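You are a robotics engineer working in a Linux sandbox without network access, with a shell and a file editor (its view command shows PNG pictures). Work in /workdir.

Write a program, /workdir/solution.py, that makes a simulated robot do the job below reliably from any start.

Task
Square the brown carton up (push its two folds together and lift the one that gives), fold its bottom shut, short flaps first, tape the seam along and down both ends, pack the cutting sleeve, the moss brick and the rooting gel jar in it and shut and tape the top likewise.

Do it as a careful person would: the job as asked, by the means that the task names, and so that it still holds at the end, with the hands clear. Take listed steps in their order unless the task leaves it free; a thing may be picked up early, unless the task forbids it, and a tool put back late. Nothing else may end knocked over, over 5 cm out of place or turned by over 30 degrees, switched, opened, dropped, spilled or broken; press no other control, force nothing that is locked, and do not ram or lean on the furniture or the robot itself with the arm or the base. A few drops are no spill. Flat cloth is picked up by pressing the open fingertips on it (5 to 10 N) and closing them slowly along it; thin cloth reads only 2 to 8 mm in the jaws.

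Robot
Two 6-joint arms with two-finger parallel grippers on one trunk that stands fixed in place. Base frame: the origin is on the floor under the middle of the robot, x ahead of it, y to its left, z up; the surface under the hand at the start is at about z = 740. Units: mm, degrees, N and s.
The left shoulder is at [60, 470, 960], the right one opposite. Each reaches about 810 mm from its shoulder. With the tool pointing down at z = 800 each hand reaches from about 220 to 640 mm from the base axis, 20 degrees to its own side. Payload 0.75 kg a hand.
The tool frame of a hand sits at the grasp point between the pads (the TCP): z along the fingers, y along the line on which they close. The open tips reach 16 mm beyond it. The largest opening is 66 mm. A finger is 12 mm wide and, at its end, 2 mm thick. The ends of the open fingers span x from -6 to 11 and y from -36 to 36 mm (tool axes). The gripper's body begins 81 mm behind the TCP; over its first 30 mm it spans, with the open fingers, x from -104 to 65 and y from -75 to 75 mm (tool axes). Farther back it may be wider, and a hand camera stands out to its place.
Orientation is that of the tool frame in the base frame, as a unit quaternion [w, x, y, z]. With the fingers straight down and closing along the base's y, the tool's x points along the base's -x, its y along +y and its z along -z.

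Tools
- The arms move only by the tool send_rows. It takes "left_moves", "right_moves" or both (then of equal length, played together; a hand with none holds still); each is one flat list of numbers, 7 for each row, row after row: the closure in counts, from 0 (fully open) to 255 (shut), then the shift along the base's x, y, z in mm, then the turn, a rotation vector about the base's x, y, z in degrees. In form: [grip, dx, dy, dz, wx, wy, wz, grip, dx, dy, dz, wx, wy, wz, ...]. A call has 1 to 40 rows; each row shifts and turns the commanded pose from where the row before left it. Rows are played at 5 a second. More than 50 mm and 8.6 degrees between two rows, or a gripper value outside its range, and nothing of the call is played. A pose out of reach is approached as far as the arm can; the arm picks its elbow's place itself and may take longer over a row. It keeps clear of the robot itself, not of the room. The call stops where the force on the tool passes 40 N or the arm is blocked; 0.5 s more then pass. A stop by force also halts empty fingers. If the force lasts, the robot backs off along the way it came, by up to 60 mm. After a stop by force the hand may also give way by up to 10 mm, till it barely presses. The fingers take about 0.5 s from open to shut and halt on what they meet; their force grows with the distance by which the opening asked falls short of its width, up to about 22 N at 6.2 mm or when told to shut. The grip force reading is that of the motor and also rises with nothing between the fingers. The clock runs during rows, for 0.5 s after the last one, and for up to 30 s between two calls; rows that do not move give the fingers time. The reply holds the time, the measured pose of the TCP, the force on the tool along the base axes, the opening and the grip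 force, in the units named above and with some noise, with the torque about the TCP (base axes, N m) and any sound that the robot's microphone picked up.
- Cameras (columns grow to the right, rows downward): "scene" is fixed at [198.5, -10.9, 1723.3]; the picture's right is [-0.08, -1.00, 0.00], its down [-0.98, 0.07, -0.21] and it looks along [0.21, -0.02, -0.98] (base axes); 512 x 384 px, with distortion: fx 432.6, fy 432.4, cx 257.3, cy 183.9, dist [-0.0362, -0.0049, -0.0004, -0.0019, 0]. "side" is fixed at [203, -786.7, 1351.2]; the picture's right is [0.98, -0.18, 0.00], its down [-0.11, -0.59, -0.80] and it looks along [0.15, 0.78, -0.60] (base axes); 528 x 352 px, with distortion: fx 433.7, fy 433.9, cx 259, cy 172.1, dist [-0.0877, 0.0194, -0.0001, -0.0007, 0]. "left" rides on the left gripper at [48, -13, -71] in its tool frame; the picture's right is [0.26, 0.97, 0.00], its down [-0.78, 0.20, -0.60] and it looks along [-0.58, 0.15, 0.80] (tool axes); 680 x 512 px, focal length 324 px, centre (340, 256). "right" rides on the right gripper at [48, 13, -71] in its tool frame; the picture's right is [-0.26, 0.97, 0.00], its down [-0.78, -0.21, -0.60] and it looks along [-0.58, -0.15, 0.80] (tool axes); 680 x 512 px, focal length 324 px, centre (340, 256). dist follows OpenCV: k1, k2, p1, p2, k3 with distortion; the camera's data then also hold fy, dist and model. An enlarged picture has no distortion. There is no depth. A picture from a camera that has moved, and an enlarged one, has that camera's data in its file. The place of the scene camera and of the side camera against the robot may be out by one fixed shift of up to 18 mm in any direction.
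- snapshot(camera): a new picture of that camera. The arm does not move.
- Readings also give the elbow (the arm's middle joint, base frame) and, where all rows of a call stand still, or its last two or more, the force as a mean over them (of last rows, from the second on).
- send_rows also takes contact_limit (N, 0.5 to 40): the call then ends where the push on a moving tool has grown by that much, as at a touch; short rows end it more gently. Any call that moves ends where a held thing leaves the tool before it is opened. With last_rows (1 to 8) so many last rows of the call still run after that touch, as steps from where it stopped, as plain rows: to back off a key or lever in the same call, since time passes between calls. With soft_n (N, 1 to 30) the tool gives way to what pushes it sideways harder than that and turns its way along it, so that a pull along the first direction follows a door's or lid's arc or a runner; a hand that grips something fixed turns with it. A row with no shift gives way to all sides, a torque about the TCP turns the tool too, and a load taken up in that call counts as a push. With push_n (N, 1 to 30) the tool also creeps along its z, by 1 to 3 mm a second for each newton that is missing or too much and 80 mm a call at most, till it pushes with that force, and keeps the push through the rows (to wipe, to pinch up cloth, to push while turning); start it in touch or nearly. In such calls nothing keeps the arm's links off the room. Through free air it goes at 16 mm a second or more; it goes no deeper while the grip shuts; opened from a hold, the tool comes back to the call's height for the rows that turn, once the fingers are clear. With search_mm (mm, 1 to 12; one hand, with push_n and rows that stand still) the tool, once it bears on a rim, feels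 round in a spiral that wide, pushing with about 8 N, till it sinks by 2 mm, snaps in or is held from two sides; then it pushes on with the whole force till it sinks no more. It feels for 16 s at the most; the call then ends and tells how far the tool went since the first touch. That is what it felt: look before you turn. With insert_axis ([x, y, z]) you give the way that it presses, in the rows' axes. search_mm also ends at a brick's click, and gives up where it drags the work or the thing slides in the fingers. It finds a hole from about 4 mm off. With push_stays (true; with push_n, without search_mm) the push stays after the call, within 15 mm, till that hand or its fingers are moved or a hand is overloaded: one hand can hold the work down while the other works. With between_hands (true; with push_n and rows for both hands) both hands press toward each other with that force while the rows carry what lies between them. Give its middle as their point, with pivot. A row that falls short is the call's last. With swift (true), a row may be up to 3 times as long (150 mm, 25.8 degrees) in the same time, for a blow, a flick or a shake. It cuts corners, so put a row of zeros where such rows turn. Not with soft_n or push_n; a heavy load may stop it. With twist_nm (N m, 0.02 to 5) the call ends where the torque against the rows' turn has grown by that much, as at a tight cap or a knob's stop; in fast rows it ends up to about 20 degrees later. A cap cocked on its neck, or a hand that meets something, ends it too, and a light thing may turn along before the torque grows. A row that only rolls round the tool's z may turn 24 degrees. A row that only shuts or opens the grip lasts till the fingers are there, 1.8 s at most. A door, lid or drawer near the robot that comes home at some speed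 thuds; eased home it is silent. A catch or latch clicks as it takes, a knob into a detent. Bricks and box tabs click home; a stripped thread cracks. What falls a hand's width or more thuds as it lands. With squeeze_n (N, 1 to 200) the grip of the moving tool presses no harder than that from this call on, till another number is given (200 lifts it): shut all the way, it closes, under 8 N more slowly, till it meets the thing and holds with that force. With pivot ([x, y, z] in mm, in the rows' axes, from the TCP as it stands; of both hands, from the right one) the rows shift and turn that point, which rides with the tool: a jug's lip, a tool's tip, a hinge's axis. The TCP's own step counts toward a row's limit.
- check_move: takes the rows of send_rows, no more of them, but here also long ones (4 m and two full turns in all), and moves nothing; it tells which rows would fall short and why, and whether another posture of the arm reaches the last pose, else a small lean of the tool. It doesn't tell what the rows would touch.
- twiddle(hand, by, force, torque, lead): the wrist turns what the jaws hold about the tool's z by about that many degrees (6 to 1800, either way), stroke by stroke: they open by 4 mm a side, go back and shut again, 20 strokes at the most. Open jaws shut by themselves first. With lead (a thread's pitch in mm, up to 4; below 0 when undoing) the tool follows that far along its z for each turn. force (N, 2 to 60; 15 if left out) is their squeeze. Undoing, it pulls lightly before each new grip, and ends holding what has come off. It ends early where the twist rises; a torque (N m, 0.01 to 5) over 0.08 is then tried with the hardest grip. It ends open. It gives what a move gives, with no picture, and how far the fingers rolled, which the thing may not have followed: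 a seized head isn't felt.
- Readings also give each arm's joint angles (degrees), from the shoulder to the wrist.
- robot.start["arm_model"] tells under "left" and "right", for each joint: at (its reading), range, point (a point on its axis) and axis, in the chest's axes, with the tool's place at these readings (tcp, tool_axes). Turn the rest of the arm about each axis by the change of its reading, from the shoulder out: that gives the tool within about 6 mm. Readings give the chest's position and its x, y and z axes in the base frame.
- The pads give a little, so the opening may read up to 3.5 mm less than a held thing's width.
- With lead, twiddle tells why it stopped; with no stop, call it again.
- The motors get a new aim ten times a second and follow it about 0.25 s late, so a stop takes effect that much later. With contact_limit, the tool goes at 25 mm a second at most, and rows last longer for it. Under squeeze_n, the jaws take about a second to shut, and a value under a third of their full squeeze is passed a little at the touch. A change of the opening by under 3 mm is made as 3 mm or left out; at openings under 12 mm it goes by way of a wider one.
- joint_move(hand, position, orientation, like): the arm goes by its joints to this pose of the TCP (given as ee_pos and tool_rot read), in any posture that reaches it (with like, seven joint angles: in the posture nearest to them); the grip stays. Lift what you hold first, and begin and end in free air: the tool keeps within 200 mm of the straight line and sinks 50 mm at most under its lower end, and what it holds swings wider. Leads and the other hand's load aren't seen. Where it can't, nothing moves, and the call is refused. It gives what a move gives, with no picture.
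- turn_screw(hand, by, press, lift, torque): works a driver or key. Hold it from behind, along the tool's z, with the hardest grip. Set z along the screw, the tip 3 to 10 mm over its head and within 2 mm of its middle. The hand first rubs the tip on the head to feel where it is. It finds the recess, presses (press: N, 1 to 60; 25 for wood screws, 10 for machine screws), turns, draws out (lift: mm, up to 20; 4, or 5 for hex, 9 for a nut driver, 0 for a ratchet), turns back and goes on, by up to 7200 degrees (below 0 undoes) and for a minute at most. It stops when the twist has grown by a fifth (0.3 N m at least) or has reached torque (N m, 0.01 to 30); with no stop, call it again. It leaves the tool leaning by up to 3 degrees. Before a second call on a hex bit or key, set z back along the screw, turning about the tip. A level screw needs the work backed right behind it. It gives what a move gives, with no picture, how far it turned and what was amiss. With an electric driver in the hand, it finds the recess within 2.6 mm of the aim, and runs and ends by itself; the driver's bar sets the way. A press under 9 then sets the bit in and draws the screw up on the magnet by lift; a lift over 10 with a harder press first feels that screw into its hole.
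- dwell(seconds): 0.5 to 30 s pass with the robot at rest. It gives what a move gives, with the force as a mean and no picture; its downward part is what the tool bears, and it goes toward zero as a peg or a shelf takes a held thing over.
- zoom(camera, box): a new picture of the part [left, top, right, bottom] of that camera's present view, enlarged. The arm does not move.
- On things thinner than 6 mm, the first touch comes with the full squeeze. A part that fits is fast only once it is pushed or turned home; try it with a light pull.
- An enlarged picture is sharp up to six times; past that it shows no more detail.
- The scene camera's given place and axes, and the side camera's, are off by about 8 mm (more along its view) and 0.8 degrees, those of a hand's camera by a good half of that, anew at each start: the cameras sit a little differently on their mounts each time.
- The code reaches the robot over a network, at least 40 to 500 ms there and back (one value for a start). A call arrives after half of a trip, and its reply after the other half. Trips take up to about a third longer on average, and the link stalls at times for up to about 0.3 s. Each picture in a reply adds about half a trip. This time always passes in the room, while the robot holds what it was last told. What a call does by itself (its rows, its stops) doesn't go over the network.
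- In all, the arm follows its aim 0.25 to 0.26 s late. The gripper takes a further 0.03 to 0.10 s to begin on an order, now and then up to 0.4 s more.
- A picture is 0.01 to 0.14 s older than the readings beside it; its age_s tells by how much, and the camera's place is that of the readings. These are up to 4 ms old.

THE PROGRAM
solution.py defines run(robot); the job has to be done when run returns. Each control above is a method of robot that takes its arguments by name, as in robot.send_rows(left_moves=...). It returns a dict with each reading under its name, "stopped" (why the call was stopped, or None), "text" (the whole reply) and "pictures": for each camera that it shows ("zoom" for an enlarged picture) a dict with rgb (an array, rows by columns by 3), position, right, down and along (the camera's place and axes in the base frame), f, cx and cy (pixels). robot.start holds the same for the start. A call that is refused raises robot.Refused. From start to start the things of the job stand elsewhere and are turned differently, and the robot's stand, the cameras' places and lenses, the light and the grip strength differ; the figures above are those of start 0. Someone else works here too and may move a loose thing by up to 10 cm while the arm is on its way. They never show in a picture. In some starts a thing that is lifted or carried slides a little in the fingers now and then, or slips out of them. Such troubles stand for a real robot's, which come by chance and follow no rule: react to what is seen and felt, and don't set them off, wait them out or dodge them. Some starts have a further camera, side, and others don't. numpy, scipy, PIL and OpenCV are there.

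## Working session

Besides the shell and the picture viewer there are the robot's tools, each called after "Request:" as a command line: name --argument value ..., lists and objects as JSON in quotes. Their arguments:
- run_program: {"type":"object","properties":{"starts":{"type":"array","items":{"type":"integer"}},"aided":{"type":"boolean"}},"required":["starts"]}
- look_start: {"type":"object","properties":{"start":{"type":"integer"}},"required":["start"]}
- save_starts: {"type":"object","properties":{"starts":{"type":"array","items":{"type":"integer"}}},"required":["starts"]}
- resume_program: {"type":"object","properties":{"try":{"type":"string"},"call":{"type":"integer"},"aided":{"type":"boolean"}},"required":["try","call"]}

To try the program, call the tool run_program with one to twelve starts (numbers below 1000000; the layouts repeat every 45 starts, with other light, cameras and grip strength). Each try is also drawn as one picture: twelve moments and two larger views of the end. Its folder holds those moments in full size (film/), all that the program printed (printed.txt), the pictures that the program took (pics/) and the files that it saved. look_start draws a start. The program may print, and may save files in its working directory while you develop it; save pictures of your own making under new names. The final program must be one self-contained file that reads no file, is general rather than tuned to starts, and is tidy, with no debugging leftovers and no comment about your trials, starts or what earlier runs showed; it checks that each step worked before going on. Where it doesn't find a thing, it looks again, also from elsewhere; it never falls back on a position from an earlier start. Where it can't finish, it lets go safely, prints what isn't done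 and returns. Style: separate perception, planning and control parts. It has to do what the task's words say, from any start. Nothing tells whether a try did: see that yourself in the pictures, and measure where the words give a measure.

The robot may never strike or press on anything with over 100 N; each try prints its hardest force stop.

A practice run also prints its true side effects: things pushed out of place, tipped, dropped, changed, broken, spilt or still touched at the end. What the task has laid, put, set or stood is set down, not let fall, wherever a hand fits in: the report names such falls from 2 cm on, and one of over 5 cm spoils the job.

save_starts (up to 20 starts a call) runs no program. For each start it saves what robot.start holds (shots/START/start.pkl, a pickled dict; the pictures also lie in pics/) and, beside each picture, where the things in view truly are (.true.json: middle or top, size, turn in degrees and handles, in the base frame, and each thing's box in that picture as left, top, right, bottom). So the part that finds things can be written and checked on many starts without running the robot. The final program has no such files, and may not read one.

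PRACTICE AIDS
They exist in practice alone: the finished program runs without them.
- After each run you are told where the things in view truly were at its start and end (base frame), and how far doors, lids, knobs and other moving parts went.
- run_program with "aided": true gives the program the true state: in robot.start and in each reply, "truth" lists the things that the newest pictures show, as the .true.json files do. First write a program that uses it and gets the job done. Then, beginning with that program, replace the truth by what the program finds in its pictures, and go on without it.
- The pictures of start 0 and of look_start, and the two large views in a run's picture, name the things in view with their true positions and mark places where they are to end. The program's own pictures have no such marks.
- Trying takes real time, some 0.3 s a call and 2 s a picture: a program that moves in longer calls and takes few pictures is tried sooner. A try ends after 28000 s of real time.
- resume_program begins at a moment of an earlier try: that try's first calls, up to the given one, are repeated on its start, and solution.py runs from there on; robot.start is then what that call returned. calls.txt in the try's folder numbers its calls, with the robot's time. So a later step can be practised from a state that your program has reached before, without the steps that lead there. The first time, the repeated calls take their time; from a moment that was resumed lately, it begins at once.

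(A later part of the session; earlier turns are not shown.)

```bash
cd /workdir && cat prog/40_view.py prog/42_carton.py
```

```text
# ======================================================================================
# Perception: pictures, and how a model is compared with them
# ======================================================================================

FINGER = np.array([(x, y, 17.5) for x in (-2.5, 9.5) for y in (-0.7, 2)]
                  + [(x, y, -56) for x in (-37, 27.5) for y in (8, 26)])


def table_white(rgb):
    """The log colour of the table top, which is the commonest light grey in a picture."""
    tone = np.log(cv2.blur(rgb, (5, 5))[::4, ::4].reshape(-1, 3) + 4.0)
    u, v, level = chroma(tone)
    grey = (level > np.log(70)) & (np.abs(u) < 0.2) & (np.abs(v) < 0.2) & (u + v < 0.3)
    if grey.sum() < 200:
        return np.full(3, np.nan)
    counts, us, vs = np.histogram2d(u[grey], v[grey], bins=40, range=[[-0.2, 0.2]] * 2)
    i, j = np.unravel_index(cv2.GaussianBlur(counts, (0, 0), 1.2).argmax(), counts.shape)
    return np.median(tone[grey & (np.hypot(u - us[i] - 0.005, v - vs[j] - 0.005) < 0.03)], axis=0)


def chroma(tone):
    """Red against green, green against blue, and the level, of colours in log units."""
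    return tone[..., 0] - tone[..., 1], tone[..., 1] - tone[..., 2], tone[..., 1]


def is_card(tone):
    u, v, level = chroma(tone)
    return (u > 0.08) & (v > 0.09) & (v < 2.4 * u) & (u < 0.55) & (u < 1.25 * v) & (level > -1.7)


def is_warm(tone, low, high, saturation):
    """Whether a colour's hue lies in a range that runs from 0 for red to 1 for yellow."""
    green, blue = np.exp(tone[..., 1] - tone[..., 0]), np.exp(tone[..., 2] - tone[..., 0])
    return (1 - blue > saturation) & (green - blue > low * (1 - blue)) & (green - blue < high * (1 - blue))


def is_red(tone):
    return is_warm(tone, -0.2, 0.3, 0.33)


def is_orange(tone):
    return is_warm(tone, 0.3, 0.66, 0.42)


def is_carton(tone):
    """Card, or the tape on it."""
    return is_card(tone) | is_orange(tone)


def is_gun(tone):
    return is_red(tone) | is_orange(tone)


def is_yellow(tone):
    return is_warm(tone, 0.57, 0.95, 0.17)


def is_green(tone):
    u, v, _ = chroma(tone)
    return (u < -0.06) & (v > 0.2)


def is_grey(tone):
    u, v, level = chroma(tone)
    return (np.hypot(u, v) < 0.13) & (level > -1.2)


class View:
    """One picture of a hand's camera, with the camera's true place."""

    def __init__(self, picture, arm, q, opening, other_arm):
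        self.rgb, self.arm, self.q = picture["rgb"], arm, q
        self.focal, self.centre = picture["f"], vec(picture["cx"], picture["cy"]) - 0.5
        self.size = vec(*self.rgb.shape[1::-1])
        self.image = cv2.GaussianBlur(self.rgb.astype(np.float32), (0, 0), 0.7)
        self.white = table_white(self.rgb)
        self.eye, self.axes = arm.camera(q)
        self.hidden = np.zeros(self.rgb.shape[:2], np.uint8)
        self.hidden[int(205 + 5 * opening):] = 1  # the fingers' carriages come into view as they shut
        p, R = arm.pose(q)
        bodies = [p + ((FINGER + (0, opening / 2, 0)) * (1, side, 1)) @ R.T for side in (-1, 1)]
        bodies += [centre + 1.2 * radius * RING @ frame(centre - self.eye, self.axes[:, 0]).T
                   for centre, radius in zip(*other_arm) if self.depth(centre) > 2 * radius]
        self.hide(bodies)
        self.floor = np.zeros(self.hidden.shape, bool)

    def mark_floor(self, bounds):
        """Note where the picture looks past the table's edges, since the floor may have any colour."""
        rays = self.rays()
        points = self.eye + rays * (TABLE - self.eye[2]) / np.minimum(rays[..., 2:], -1e-6)
        self.floor = (rays[..., 2] < -0.2) & (np.min([bound.room(points) for bound in bounds], axis=0) < 8)

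    def hide(self, bodies):
        """Leave out what some convex bodies, each given by points, cover."""
        for body in bodies:
            cv2.fillConvexPoly(self.hidden, cv2.convexHull(self.project(body).round().astype(np.int32)), 1)

    def hide_solid(self, boxes):
        """Leave out what some boxes cover, however near they are."""
        self.hidden[np.isfinite(boxes.hits(self.eye, self.eye + self.rays().reshape(-1, 3))).reshape(self.hidden.shape)] = 1

    def depth(self, points):
        return (points - self.eye) @ self.axes[:, 2]

    def project(self, points, camera=None):
        eye, axes = camera or (self.eye, self.axes)
        local = (points - eye) @ axes
        return self.centre + self.focal * local[..., :2] / np.maximum(local[..., 2:], 5)

    def ray(self, pixels):
        flat = (pixels - self.centre) / self.focal
        return np.concatenate([flat, np.ones_like(flat[..., :1])], axis=-1) @ self.axes.T

    def rays(self):
        return self.ray(np.dstack(np.meshgrid(*map(np.arange, self.size))))

    def sample(self, pixels):
        return cv2.remap(self.image, pixels.astype(np.float32), None, cv2.INTER_LINEAR,
                         borderMode=cv2.BORDER_REPLICATE)

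    def tone(self, colours):
        return np.log(colours + 4) - self.white.astype(np.float32)

    def shows(self, pixels):
        """Whether these pixels lie in the picture and show something else than the robot."""
        inside = ((pixels > 1) & (pixels < self.size - 2)).all(axis=-1)
        column, row = np.moveaxis(np.where(inside[..., None], pixels + 0.5, 0).astype(int), -1, 0)
        return inside & (self.hidden[row, column] == 0)

    def votes(self, belongs, shrink):
        """A smaller map: 1 where the colour belongs to a thing, -1 where not, 0 where unknown."""
        tone = self.tone(self.image)
        fine = np.where(belongs(tone), ~self.floor, np.where(tone[..., 1] > -1.5, -1, 0)) * (1 - self.hidden)
        return cv2.resize(fine.astype(np.float32), None, fx=1 / shrink, fy=1 / shrink, interpolation=cv2.INTER_AREA)

    def tally(self, votes, bodies):
        """The sum of the votes that some convex bodies, each given by points, cover."""
        mask = np.zeros(votes.shape, np.uint8)
        for body in bodies:
            polygon = ((self.project(body) + 0.5) * votes.shape[1] / self.size[0] - 0.5) * 16
            cv2.fillConvexPoly(mask, cv2.convexHull(polygon.astype(np.int32)), 1, shift=4)
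        return float(np.vdot(votes, mask))


class Edges(namedtuple("Edges", "panel local pixel normal outer")):
    """Points on the edges of panels, and where they are in one picture."""

    def chosen(self, which, offset=0.0):
        moved = self._replace(pixel=self.pixel + self.normal * np.reshape(offset, (-1, 1)))
        return Edges(*(field[which] for field in moved))

    def misfit(self, boxes, view, camera=None):
        """How far, in pixels across each edge, the model lies from these points."""
        return ((view.project(boxes.points(self.panel, self.local), camera) - self.pixel) * self.normal).sum(1)


def visible_edges(boxes, view, spacing=8.0):
    """The edges of thin panels that a view should show, with normals that point off the panel."""
    panel, local, tangent, outward = [], [], [], []
    for i, (centre, axes, half) in enumerate(boxes):
        facing = np.sign((view.eye - centre) @ axes[:, 2])
        for run, side in itertools.product((0, 1), (-1, 1)):
            count = max(2, int(2 * half[run] / spacing))
            points = np.full((count, 3), facing)
            points[:, run], points[:, 1 - run] = (np.arange(count) + 0.5) / count * 2 - 1, side
            local.append(points)
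            panel += [i] * count
            tangent += [axes[:, run]] * count
            outward += [axes[:, 1 - run] * side] * count
    panel, local, tangent, outward = np.array(panel), np.vstack(local), np.array(tangent), np.array(outward)
    points = boxes.points(panel, local)
    pixel, distance = view.project(points), norm(points - view.eye, axis=1)
    normal = unit(view.project(points + tangent) - pixel)[:, ::-1] * (1, -1)
    width = ((view.project(points + outward) - pixel) * normal).sum(1)
    normal *= np.sign(width)[:, None]

    def gap(probe):
        return (boxes.hits(view.eye, probe) - 1) * distance

    def clear(mm):
        return np.isinf(gap(view.eye + view.ray(pixel + normal * (mm * view.focal / distance)[:, None])))

    seen = view.shows(pixel) & (view.depth(points) > 30) & (np.abs(width) * distance > 0.2 * view.focal)
    seen &= (gap(points - 0.3 * outward) > -0.8) & (gap(points - 5 * outward) > -0.8)
    seen &= np.abs(gap(points + 1.5 * outward)) > 0.4
    return Edges(panel, local, pixel, normal, clear(9) & clear(18)).chosen(seen)


def profiles(view, edges, offsets):
    """Colours across each edge point, and whether the picture shows them."""
    pixels = edges.pixel[:, None] + edges.normal[:, None] * offsets[:, None]
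    along = edges.normal[:, None, ::-1] * (1, -1)
    return sum(view.sample(pixels + along * k) for k in (-1.5, 0, 1.5)) / 3, view.shows(pixels)


def nearest_outline(view, edges, reach):
    """Move outer edge points to the nearest place where card gives way to the table."""
    if not len(edges.panel):
        return edges
    offsets = np.arange(-reach - 6, reach + 7.0)
    colours, shown = profiles(view, edges, offsets)
    tone = view.tone(colours)
    u, v, level = chroma(tone)
    card = is_card(tone) & shown
    grey = ~card & shown & (level > -0.9) & (np.hypot(u, v) < 0.2)

    def at(array, k):
        return array[:, 6 + k:len(offsets) - 6 + k]

    border = at(card, -6) & at(card, -3) & at(card, 0) & ~at(card, 1) & (at(grey, 3) | at(grey, 5) | at(grey, 6))
    nearest = np.where(border, np.abs(offsets[6:-6]), np.inf).argmin(1)
    return edges.chosen(border.any(1) & edges.outer, offsets[6 + nearest] + 0.5)


def contrast(colours):
    """The strength of the change at each place of the profiles, mostly of its hue."""
    change = (colours[:, 2:] - colours[:, :-2]) / (colours[:, :6].mean((1, 2))[:, None, None] + 10)
    level = change.mean(2)
    return np.pad(np.sqrt(level ** 2 + 4 * ((change - level[..., None]) ** 2).mean(2)), ((0, 0), (1, 1)))


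def nearest_edges(view, edges, reach):
    """Move edge points to the first clear step in the picture, coming from their panel."""
    if not len(edges.panel):
        return edges
    offsets = np.arange(-reach - 3, reach + 3.1, 0.5)
    colours, shown = profiles(view, edges, offsets)
    strength = contrast(colours)
    middle = strength[:, 6:-6]
    peak = (middle >= strength[:, 5:-7]) & (middle > strength[:, 7:-5])
    peak &= (middle > 0.035) & (middle > 0.35 * middle.max(1, keepdims=True))
    i, j = np.arange(len(peak)), peak.argmax(1) + 6
    before, top, after = strength[i, j - 1], strength[i, j], strength[i, j + 1]
    offset = offsets[j] + 0.25 * (before - after) / np.minimum(before - 2 * top + after, -1e-9)
    tone = view.tone(colours)
    return edges.chosen(peak.any(1) & shown.all(1) & is_card(tone[i, j - 5]) & (tone[:, -1, 1] > -1.9), offset)


def fit_to_edges(views, scene, x, spread, reaches, prior=None):
    """Refine `x`; `scene(x)` gives the panels and a camera pose (or None) for each view.

    Also gives, for each view, the share of the model's edge points that the picture bears out.
    """
    prior = x if prior is None else prior
    for reach in reaches:
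        boxes, cameras = scene(x)
        for view, camera in zip(views, cameras):
            view.eye, view.axes = camera or (view.eye, view.axes)
        expected = [visible_edges(boxes, view) for view in views]
        search = nearest_outline if reach > 6 else nearest_edges
        found = [search(view, edges, reach) for view, edges in zip(views, expected)]

        def residuals(trial):
            boxes, cameras = scene(trial)
            misfits = [edges.misfit(boxes, view, camera) for edges, view, camera in zip(found, views, cameras)]
            return np.concatenate(misfits) / max(0.5, reach / 5)

        x = robust_fit(residuals, x, prior, spread, rounds=2)
    boxes, cameras = scene(x)
    shares = [(np.abs(edges.misfit(boxes, view, camera)) < 1.3).sum() / max(len(wanted.panel), 1)
              for edges, wanted, view, camera in zip(found, expected, views, cameras)]
    return x, np.array(shares)


# ======================================================================================
# Perception: the carton, and the arms' errors against it
# ======================================================================================

def silhouette_score(views):
    """A function that tells which share of the card in the views a carton state explains."""
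    votes = [view.votes(is_carton, 4) for view in views]
    total = sum(np.maximum(vote, 0).sum() for vote in votes) + 1

    def score(carton):
        panels = carton.boxes().corners()
        return sum(view.tally(vote, panels) for view, vote in zip(views, votes)) / total

    return score


def search_carton(views, guess, reach, yaws):
    """The best place for a carton shaped like `guess`, within `reach` of it and turned by `yaws`."""
    score = silhouette_score(views)

    def placed(x):
        return guess.changed(x=x[0], y=x[1], yaw=x[2])

    shifts = np.arange(-(reach // 50), reach // 50 + 1) * 50
    trials = [vec(*guess.place[:2], guess.yaw) + step for step in itertools.product(shifts, shifts, yaws)]
    trials.sort(key=lambda x: -score(placed(x)))
    peaks = [climb(lambda x: score(placed(x)), x, (20, 20, 10)) for x in trials[:3]]
    best, _ = max(peaks, key=lambda peak: peak[1])
    steps = np.r_[6, 6, 0, 3, 0, 0, 8 * (guess.lying and guess.shear > 10), [0] * 8]
    state, _ = climb(lambda state: score(Carton(guess.lying, state)), placed(best).state, steps, 3)
    return Carton(guess.lying, state)


def edge_clarity(view, edges, reach):
    """How clearly a view shows an edge within `reach` pixels of each edge point: from 0 to 1."""
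    if not len(edges.panel):
        return np.zeros(0)
    strength = contrast(profiles(view, edges, np.arange(-reach - 1.5, reach + 1.6, 0.5))[0])[:, 3:-3].max(1)
    return strength ** 2 / (strength ** 2 + 0.04 ** 2)


def edge_support(views, boxes):
    """For each panel, how clearly the views show edges where it has them."""
    total, count = np.zeros((2, len(boxes.half)))
    for view in views:
        edges = visible_edges(boxes, view, 12)
        np.add.at(total, edges.panel, edge_clarity(view, edges, 1.5))
        np.add.at(count, edges.panel, 1)
    return total / (count + 6)


def scan_flaps(views, carton, pair, angles):
    """The carton with a pair of its upper flaps each at the angle that the views bear out best."""
    upper, supports = carton.upper.copy(), []
    for angle in angles:
        upper[pair::2] = angle
        supports.append(edge_support(views, carton.changed(upper=upper).boxes())[1::3][pair::2])
    doubt = 0.001 * np.abs(np.reshape(angles, (-1, 1)) - carton.upper[pair::2])
    upper[pair::2] = np.array(angles)[(supports - doubt).argmax(0)]
    return carton.changed(upper=upper)


def refine_carton(views, carton, reaches):
    """The nearest state whose edges lie on the views', and the share of them that the views bear out."""
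    loose = 0.1 if carton.upper[::2].max() > 30 else 6
    spread = np.r_[10, 10, 1.5, 5, 0.5, 0.5, 6, [2, 2, 2, 2] if carton.lying else [6, loose, 6, loose], [1] * 4]
    state, shares = fit_to_edges(views, lambda state: (Carton(carton.lying, state).boxes(), [None] * len(views)),
                                 carton.state, spread, reaches)
    return Carton(carton.lying, state), shares.mean()


def fit_carton(views, guess):
    """The state of the carton near a guess at it, and the share of its edges that the views bear out."""
    carton, _ = refine_carton(views, guess, (12, 6, 4))
    if not carton.lying:
        carton = scan_flaps(views, carton.changed(upper=guess.upper), 0, range(-12, 91, 3))
        if carton.upper[::2].max() < 30:
            carton = scan_flaps(views, carton, 1, range(0, 112, 3))
    return refine_carton(views, carton, (3, 2.5))


def locate_carton(views, guesses):
    """The best fit for any of the guesses, the first of which is the likeliest, and its share of the edges."""

    def candidates():
        yield search_carton(views, guesses[0], 50, (-20, 0, 20))
        yield guesses[0]
        for guess in guesses:
            yield search_carton(views, guess, 150, range(-60, 61, 20) if guess.lying else range(-80, 91, 20))

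    fits = []
    for candidate in candidates():
        fits.append(fit_carton(views, candidate))
        if fits[-1][1] > 0.62:
            break
    return max(fits, key=lambda fit: fit[1])


def has_moved(views, carton):
    """Whether close views fail to show the carton's outline where it should be."""
    found = [(view, visible_edges(carton.boxes(), view)) for view in views]
    clarity = np.concatenate([edge_clarity(view, edges.chosen(edges.outer), 6.5) for view, edges in found])
    return clarity.sum() < 0.62 * (len(clarity) + 3)


def bare_length(view, carton, side):
    """How many mm of the seam's half at the end `side`, and of the way down that end, have no tape."""
    top, end = Carton.RIM + Carton.CARD / 2, Carton.LONG / 2 + Carton.CARD
    line = [(side * x, top) for x in np.arange(1, end - 6, 3)] + [(side * end, top - z) for z in np.arange(6, 54, 3)]
    pixels = view.project(np.array([[carton.at(x, y, z) for y in (-46, -38, -15, -8, 8, 15, 38, 46)] for x, z in line]))
    u, v, _ = chroma(view.tone(view.sample(pixels)))
    redness = u + 0.3 * v
    excess = np.minimum(redness[:, 2:4].mean(1), redness[:, 4:6].mean(1)) - redness[:, [0, 1, 6, 7]].mean(1)
    return 3 * np.count_nonzero(excess < 0.07)


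def calibrate(views, carton):
    """Fit both arms' errors and the flat carton's place to the views; tells how well each agrees."""
    arms = {view.arm.hand: view.arm for view in views}

    def split(x):
        return carton.changed(x=x[0], y=x[1], yaw=x[2]), dict(zip(arms, x[3:].reshape(-1, 24)))

    def scene(x):
        flat, errors = split(x)
        return flat.boxes(), [view.arm.camera(view.q, errors[view.arm.hand]) for view in views]

    x = np.concatenate([[*carton.place[:2], carton.yaw], *(arm.errors for arm in arms.values())])
    prior = np.r_[x[:3], np.zeros(len(x) - 3)]
    spread = np.concatenate([[40, 40, 8], *(Arm.ERROR_SPREAD for _ in arms)])
    x, shares = fit_to_edges(views, scene, x, spread, (50, 35, 20, 10, 5, 3, 2.5), prior)
    carton, errors = split(x)
    for hand, arm in arms.items():
        arm.errors = errors[hand]
    return carton, shares
```

```bash
cd /workdir && cat prog/44_goods.py prog/50_motion.py
```

```text
# ======================================================================================
# Perception: the goods and the tape gun
# ======================================================================================

class Plan:
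    """What several views show on a level plane, as a map seen from above."""

    CELL, TURN = 2.0, 6

    def __init__(self, views, middle, reach, screens=None):
        steps = np.arange(-reach, reach + 1, self.CELL)
        self.points = middle + np.stack(np.meshgrid(steps, steps, [0.0], indexing="ij"), axis=-1)[:, :, 0]
        self.tones, self.shown = [], []
        for view in views:
            pixels = view.project(self.points)
            shown = view.shows(pixels) & (unit(view.eye - self.points)[..., 2] > 0.35) & (view.depth(self.points) > 40)
            if screens is not None:
                shown &= (screens.hits(view.eye, self.points.reshape(-1, 3)) > 1).reshape(shown.shape)
            self.tones.append(view.tone(view.sample(pixels)))
            self.shown.append(cv2.erode(shown.astype(np.uint8), np.ones((3, 3))).astype(np.float32))
        self.count = sum(self.shown)

    def mean(self, maps):
        """The mean over the views that show each cell."""
        return sum(each * shown for each, shown in zip(maps, self.shown)) / np.maximum(self.count, 1)

    def share(self, belongs):
        return self.mean(belongs(tone) for tone in self.tones)

    def edges(self):
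        """For each direction, how clearly the colour changes that way: from 0 to 1."""
        tensors = []
        for tone, shown in zip(self.tones, self.shown):
            channels = np.dstack(chroma(tone)) * np.float32((1.5, 1.0, 1.0))
            gx, gy = (cv2.Sobel(channels, cv2.CV_32F, *order, scale=1 / 8) for order in ((0, 1), (1, 0)))
            a, b = (gx * gx - gy * gy).sum(2), 2 * (gx * gy).sum(2)
            power = np.hypot(a, b) + 1e-12
            grain = max(0.008, 5 * np.sqrt(np.median(power[shown > 0]))) if shown.any() else 1.0
            tensors.append((a / power, b / power, np.sqrt(power) / (np.sqrt(power) + grain)))
        return [self.mean(strength * np.maximum(a * np.float32(cosd(2 * angle)) + b * np.float32(sind(2 * angle)), 0) ** 2
                          for a, b, strength in tensors) for angle in range(0, 180, self.TURN)]

    def cell(self, points):
        return (points[..., :2] - self.points[0, 0, :2]) / self.CELL

    def value(self, array, points):
        """A map's values at some points, interpolated."""
        cells = self.cell(points).reshape(1, -1, 2)[..., ::-1].astype(np.float32)
        return cv2.remap(array, cells, None, cv2.INTER_LINEAR)[0]


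def find_bounds(views):
    """Where the free table top ends: at its near and left edge, and at the foot of the leaflet.

    Each bound is a straight border with bare table on one side, given by its middle and the way it faces.
    """
    plan = Plan(views, vec(480, 130, TABLE), 480)
    edges, bare, (x, y, _) = plan.edges(), plan.share(is_grey), np.moveaxis(plan.points, -1, 0)

    def rate(facing, length, allowed):
        normal = heading(facing)[:2]
        inside = np.roll(bare, np.round(normal * 7).astype(int), axis=(0, 1))
        evidence = cv2.dilate(edges[round(facing / Plan.TURN) % len(edges)], np.ones((3, 3))) * inside
        half = int(length / 2 / Plan.CELL)
        line = np.zeros((2 * half + 1,) * 2, np.float32)
        cv2.line(line, *(np.round(half + s * half * normal * (1, -1)).astype(int).tolist() for s in (-1, 1)), 1)
        score = cv2.filter2D(evidence.astype(np.float32), -1, line / line.sum(), borderType=cv2.BORDER_CONSTANT) * allowed
        return score.max(), Bound(plan.points.reshape(-1, 3)[score.argmax()], facing)

    return [max((rate(facing + turn, length, allowed) for turn in range(-20, 21, 2)), key=lambda found: found[0])
            for facing, length, allowed in ((180, 400, x < 360), (90, 300, y > 280), (0, 420, (x > 520) & (x < 860)))]


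def top_outline(size, is_round):
    """The top face of a good: four stretches of outline points with their normals, and points within."""
    if is_round:
        sides = [[(heading(a) * size[0] / 2, a) for a in range(k, k + 90, 12)] for k in range(0, 360, 90)]
    else:
        sides = [[(Rz(90 * k) @ vec(size[k % 2] / 2, t * size[1 - k % 2] / 2, 0), 90 * k)
                  for t in np.linspace(-0.85, 0.85, size[1 - k % 2] // 9)] for k in range(4)]
    return sides, np.array([point * scale for side in sides for point, _ in side[::2] for scale in (0.5, 0.85)])


def find_good(name, size, views, middle, reach, screens=None):
    """The best match for a good lying with `size` near `middle`, which is on its floor, and its score."""
    good = Good(name, size, middle, 0.0)
    margin = int(norm(size[:2]) / 2 / Plan.CELL) + 2
    plan = Plan(views, good.top, reach + margin * Plan.CELL, screens)
    colour = plan.share({"cutting sleeve": is_grey, "moss brick": is_green}.get(name, is_yellow))
    edges, (sides, within) = plan.edges(), top_outline(size, good.round)
    wide = [cv2.dilate(each, np.ones((2, 2))) for each in edges]

    def rate(read, maps, yaw):
        """`read` gives a map's value at an offset from the good's middle."""
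        along = [np.mean([read(maps[round((angle + yaw) / Plan.TURN) % len(maps)], Rz(yaw) @ point)
                          for point, angle in side], axis=0) for side in sides]
        filled = np.mean([read(colour, point) for point in within @ Rz(yaw).T], axis=0)
        return np.prod(np.add(along, 0.02), axis=0) ** 0.25 * np.minimum(filled / 0.6, 1)

    def everywhere(array, offset):
        i, j = margin + np.round(offset[:2] / Plan.CELL).astype(int)
        return array[i:i + len(array) - 2 * margin, j:j + len(array) - 2 * margin]

    yaws = [0] if good.round else range(0, 180, 3)
    scores = np.array([rate(everywhere, wide, yaw) for yaw in yaws])
    k, i, j = np.unravel_index(scores.argmax(), scores.shape)
    best, score = climb(lambda x: rate(lambda array, offset: plan.value(array, x + offset)[0], edges, x[2]),
                        [*plan.points[i + margin, j + margin, :2], yaws[k]], (1, 1, 0 if good.round else 1), 2)
    return good._replace(place=vec(*best[:2], middle[2]), yaw=best[2]), score


def gun_score(views, shrink):
    """A function that tells how well a pose of the gun explains the views, or the most that it could."""
    maps = [(view, view.votes(is_red, shrink), view.votes(is_gun, shrink)) for view in views]

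    def score(gun, most=False):
        handle, oranges, total = gun.at(Gun.HANDLE), [gun.at(body) for body in Gun.ORANGE], 0.0
        for view, red, both in maps:
            reds = [handle, gun.at(Gun.CORES[1 if (view.eye - gun.p) @ gun.R[:, 2] > 0 else -1])]
            red, both = (np.abs(np.sign(red)),) * 2 if most else (red, both)
            total += view.tally(red, reds) + view.tally(both, reds + oranges)
        return total

    return score


def fit_gun(views, guesses, free=False):
    """The gun's pose near the best of some guesses, and how well it matches; only if `free` may it rise and tip."""
    coarse, fine = gun_score(views, 4), gun_score(views, 2)

    def posed(x):
        return Gun.posed(x[:3], Gun.MIDDLE, *x[3:])

    def improved(gun, score, step):
        steps = step * vec(1, 1, free, 0.6, 0.6 * free, 1.5 * free)
        return posed(climb(lambda x: score(posed(x)), np.r_[gun.at(Gun.MIDDLE), gun.angles], steps, 3)[0])

    best = improved(max((improved(gun, coarse, 10) for gun in sorted(guesses, key=coarse)[-10:]), key=coarse), fine, 2)
    return best, fine(best) / max(fine(best, most=True), 1)


def find_gun(views):
    """The gun anywhere in the views, and how well it matches them. It may lie flat, stand on its edge or lean."""
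    flat, tipped = [], []
    for view in views:
        red = (is_red(view.tone(view.image)) & (view.hidden == 0) & ~view.floor).astype(np.uint8)
        _, _, stats, centres = cv2.connectedComponentsWithStats(red)
        for i in np.argsort(-stats[1:, cv2.CC_STAT_AREA])[:1] + 1:
            ray = view.ray(centres[i])

            def at(height):
                return view.eye + ray * (TABLE + height - view.eye[2]) / min(ray[2], -0.1)

            for yaw, local in itertools.product(range(-180, 180, 20), (vec(0, 0, 0), Gun.HUB)):
                flat += [Gun.posed(at(50) - up(50 - Gun.HALF_WIDTH), local, yaw, 0, roll) for roll in (0, 180)]
                tipped += [Gun.posed(at(max(30, 30 + (217 - local[0]) * sind(pitch))), local, yaw, pitch, roll)
                           for pitch in (-12, 25, 45, 70) for roll in range(0, 360, 90)]
    if not flat:
        return None, 0.0
    lying, score = fit_gun(views, flat), gun_score(views, 2)
    if lying[1] > 0.85:
        return lying
    other = fit_gun(views, tipped, free=True)
    return other if score(other[0]) > 1.15 * score(lying[0]) else lying


def find_held_gun(view, tool, guess):
    """The gun's pose in the tool, where it can slide and pivot between the pads, and how well the view matches."""
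    votes = view.votes(is_gun, 2)

    def held(x):
        """`x` is the roller's shift along the tool's x and z, and the grip's along its x."""
        R = Ry(atand(x[0] - x[2], Gun.ROLLER[0])) @ guess.R
        return Gun(guess.at(Gun.ROLLER) + vec(x[0], 0, x[1]) - R @ Gun.ROLLER, R)

    def score(x, votes=votes):
        gun = held(x).carried(*tool)
        return view.tally(votes, [gun.at(body) for body in (Gun.HANDLE, *Gun.ORANGE)]) - 0.5 * x[2] ** 2

    start = max((vec(x, z, 0) for x in range(-80, 81, 10) for z in range(-30, 41, 10)), key=score)
    best, value = climb(score, start, (4, 4, 4), 4)
    return held(best), value / max(score(best, np.abs(np.sign(votes))), 200)


# ======================================================================================
# Planning: free space, ways through it, and places to look from
# ======================================================================================

class Way(namedtuple("Way", "p R grip", defaults=(None, None, None))):
    """A waypoint of a tool; what is left out stays as it was."""

    def after(self, last):
        return Way(*(old if new is None else new for new, old in zip(self, last)))

    def shifted(self, by):
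        return self._replace(p=self.p + by)


def fingertip(point, R, grip=SHUT, finger=0):
    """The waypoint that puts the tips' middle, or the tip on the side `finger`, at `point`."""
    return Way(point - R @ vec(0, finger * opening_of(grip) / 2, TIP), R, grip)


def aim(azimuth, tilt):
    """The tool leaning to point toward `azimuth`, with its body's bulky side that way and its jaws across."""
    return Rz(azimuth) @ Ry(-tilt) @ DOWN


def inward(hand, yaw, tilt):
    """The tool leaning to point toward the other hand, its jaws in the plane of the lean."""
    return Rz(yaw) @ Rx(-tilt * SIDE[hand]) @ DOWN


def opening_of(grip):
    return JAW * (1 - grip / SHUT)


def grip_for(opening):
    return float(np.clip(SHUT * (1 - opening / JAW), OPEN, SHUT))


def joint_tracks(arms, starts, ways, step, turn):
    """Straight lines through each hand's waypoints, in step, as rows of joint angles and grip."""
    last, tracks = dict(starts), {hand: [] for hand in ways}
    for i in range(max(map(len, ways.values()))):
        ends = {hand: way[min(i, len(way) - 1)].after(last[hand]) for hand, way in ways.items()}
        turns = {hand: rotation_vector(end.R @ last[hand].R.T) for hand, end in ends.items()}
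        count = int(max(max(norm(end.p - last[hand].p) / step, norm(turns[hand]) / turn)
                        for hand, end in ends.items()) - 1e-6) + 1
        for hand, end in ends.items():
            p, R, grip = last[hand]
            for share in np.arange(1, count + 1) / count:
                q = arms[hand].joints(p + (end.p - p) * share, rotation(turns[hand] * share) @ R)
                tracks[hand].append(np.r_[q, grip + (end.grip - grip) * share])
        last.update(ends)
    tracks = {hand: np.array(track) for hand, track in tracks.items()}
    for hand, track in tracks.items():
        if np.abs(np.diff(track[:, :6], axis=0)).max(initial=0) > 45:
            raise Unreachable(f"the {hand} wrist would have to swing round")
    return tracks


def reachable(arms, ways):
    """Whether the arms can follow these waypoints."""
    try:
        joint_tracks(arms, {hand: way[0].after(Way(grip=OPEN)) for hand, way in ways.items()}, ways, 40, 15)
    except Unreachable:
        return False
    return True


class Room:
    """What the arms keep clear of."""

    def __init__(self):
        self.edges = [Bound(vec(200, 0, TABLE), 180)]
        self.things = {
            "table": block((-500, -1500, 0), (1500, 1500, TABLE)),
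            "trunk": block((-500, -700, 0), (200, 700, 830)) + block((-500, -60, 0), (-120, 60, 1800)),
            "back": block((585, -1500, 0), (1500, 1500, 1010)) + block((640, -1500, 0), (1500, 1500, 1800)),
            "unknown": block((0, -1500, 0), (1500, 1500, TABLE + 70)),
        }

    def furnish(self, near, left, foot):
        """Replace the cautious guesses by the table's edges and the leaflet, which leans back from its foot."""
        self.edges = [near, left]
        del self.things["unknown"]
        leaflet = block((0, -225, 0), (200, 225, 340)).placed(foot.middle, Rz(foot.facing) @ Ry(30))
        self.things["back"] = leaflet + block((660, -1500, 1050), (1500, 1500, 1800))
        self.things["clutter"] = block((foot.middle[0] + 40, -1500, 0), (1500, 1500, 830))

    def gauge(self, arm, opening, other_arm=None, ignore=()):
        """A function that gives the clearance of each of the arm's parts, in each of some postures."""
        boxes = sum((boxes for name, boxes in self.things.items() if name not in ignore), Boxes())

        def clearance(q):
            centres, radii = arm.balls(np.atleast_2d(q)[:, :6], opening)
            gap = boxes.distance(centres)
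            if other_arm is not None:
                apart = norm(centres[:, :, None] - other_arm[0], axis=3) - other_arm[1]
                gap = np.minimum(gap, apart.min(2) - 15)
            return gap - radii

        return clearance


LEVER = vec(9, 9, 7, 3.5, 3.5, 2)


def stride(a, b):
    """Roughly how far, in mm, the hand's parts move between two postures."""
    return norm((b - a) * LEVER, axis=-1)


def strain(q):
    """By how many degrees in all the joints are beyond the range in which the arm follows well."""
    return np.abs(q - np.clip(q, Arm.EASY_LOW, Arm.EASY_HIGH)).sum()


def joint_line(a, b, step):
    return np.linspace(a, b, int(stride(a, b) / step) + 2)[1:]


def plan_escape(arm, q, clearance, margin):
    """Postures that lead from `q` the shortest way to where the arm has room."""
    path, probes = [q], np.vstack([np.diag(4 / LEVER), np.diag(-4 / LEVER)])

    def crowding(postures):
        return (np.maximum(margin - clearance(postures), 0) ** 2).sum(1)

    while len(path) < 10 and crowding(path[-1])[0] > 30:
        ahead, behind = crowding(path[-1] + probes).reshape(2, 6)
        step = np.clip(path[-1] + 12 * unit(behind - ahead) / LEVER, arm.LOW, arm.HIGH)
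        if crowding(step)[0] > 0.97 * crowding(path[-1])[0]:
            break
        path.append(step)
    return path


def plan_travel(arm, start, goal, clearance, margin=30.0):
    """Postures from `start` to `goal` between which the joints can move straight."""
    out, back = (plan_escape(arm, q, clearance, margin + 8) for q in (start, goal))
    return out[:-1] + plan_crossing(arm, out[-1], back[-1], clearance, margin) + back[-2::-1]


def plan_crossing(arm, start, goal, clearance, margin):
    """A way between two postures on which no part of the arm comes nearer to anything than at its ends, or than `margin`."""
    ends = [(q, clearance(q)[0] - 3) for q in (start, goal)]

    def free(a, b):
        line = joint_line(a, b, 20)
        needed = np.minimum(*(gaps + 0.08 * stride(q, line)[:, None] for q, gaps in ends))
        return (clearance(line) >= np.minimum(needed, margin)).all()

    if free(start, goal):
        return [start, goal]
    random = np.random.default_rng(0)
    trees = [[[start]], [[goal]]]
    low, high = np.min([start, goal, arm.EASY_LOW], axis=0), np.max([start, goal, arm.EASY_HIGH], axis=0)
    for attempt in range(600):
        tree, other = trees[attempt % 2], trees[1 - attempt % 2]
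        aim = start + (goal - start) * random.random() + random.normal(size=6) * vec(20, 20, 20, 30, 25, 30)
        branch = min(tree, key=lambda path: stride(path[-1], aim))
        reach = min(1.0, random.uniform(60, 350) / stride(branch[-1], aim))
        node = np.clip(branch[-1] + (aim - branch[-1]) * reach, low, high)
        if not free(branch[-1], node):
            continue
        tree.append(branch + [node])
        link = min(other, key=lambda path: stride(path[-1], node))
        if free(node, link[-1]):
            path = tree[-1] + link[::-1]
            return shortened(path[::-1] if attempt % 2 else path, free)
    raise Unreachable(f"no free way for the {arm.hand} arm")


def shortened(path, free):
    short, i = [path[0]], 0
    while i < len(path) - 1:
        i = next(j for j in range(len(path) - 1, i, -1) if j == i + 1 or free(path[i], path[j]))
        short.append(path[i])
    return short


def rest_posture(arm):
    return arm.joints(vec(330, SIDE[arm.hand] * 430, 1090), DOWN)


def posture_looking(arm, target, offset, roll, spot=(0.0, -0.4)):
    """The posture with the camera at `target + offset` that shows the target at a picture spot."""
    eye, axes = arm.mount()
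    sight = unit(-offset)
    R = frame(sight, [-1, 0, 0]) @ Rz(roll) @ frame(axes @ vec(*spot, 1), [1, 0, 0]).T
    return arm.joints(target + offset - R @ eye, R)


def plan_look(arm, clearance, target, azimuth, elevation, distance):
    """A roomy posture from which the camera sees `target` from about the given side."""
    rest, options = rest_posture(arm), []
    for da, de, scale, roll in itertools.product((0, -20, 20), (0, -10, 10), (1, 0.85, 1.15), range(-120, 121, 30)):
        try:
            q = posture_looking(arm, target, heading(azimuth + da, elevation + de) * distance * scale, roll)
        except Unreachable:
            continue
        options.append((abs(da) + 2 * abs(de) + 120 * abs(scale - 1) + 0.15 * np.abs(q - rest)[3:].sum() + strain(q), q))
    for _, q in sorted(options, key=lambda option: option[0]):
        if clearance(q).min() > 35:
            return q
    raise Unreachable(f"the {arm.hand} camera finds no place to look from")


def plan_calibration(arm, clearance, target, start, random, count=14):
    """Postures that look at `target` and differ in every joint, in a short order of visit."""
    options = []
    for _ in range(4000):
        offset = heading(random.uniform(0, 360), random.uniform(35, 88)) * random.uniform(270, 430)
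        try:
            q = posture_looking(arm, target, offset, random.uniform(-130, 130), random.uniform((-0.3, -0.5), (0.3, -0.2)))
        except Unreachable:
            continue
        if not strain(q) and clearance(q).min() > 55:
            options.append(q)
        if len(options) >= 150:
            break
    chosen, scale = [start], np.std(options, axis=0)
    for _ in range(count):
        chosen.append(max(options, key=lambda q: norm((q - chosen) / scale, axis=1).min()))
    for i in range(1, count):
        chosen[i:] = sorted(chosen[i:], key=lambda q: stride(q, chosen[i - 1]))
    return chosen[1:]
```

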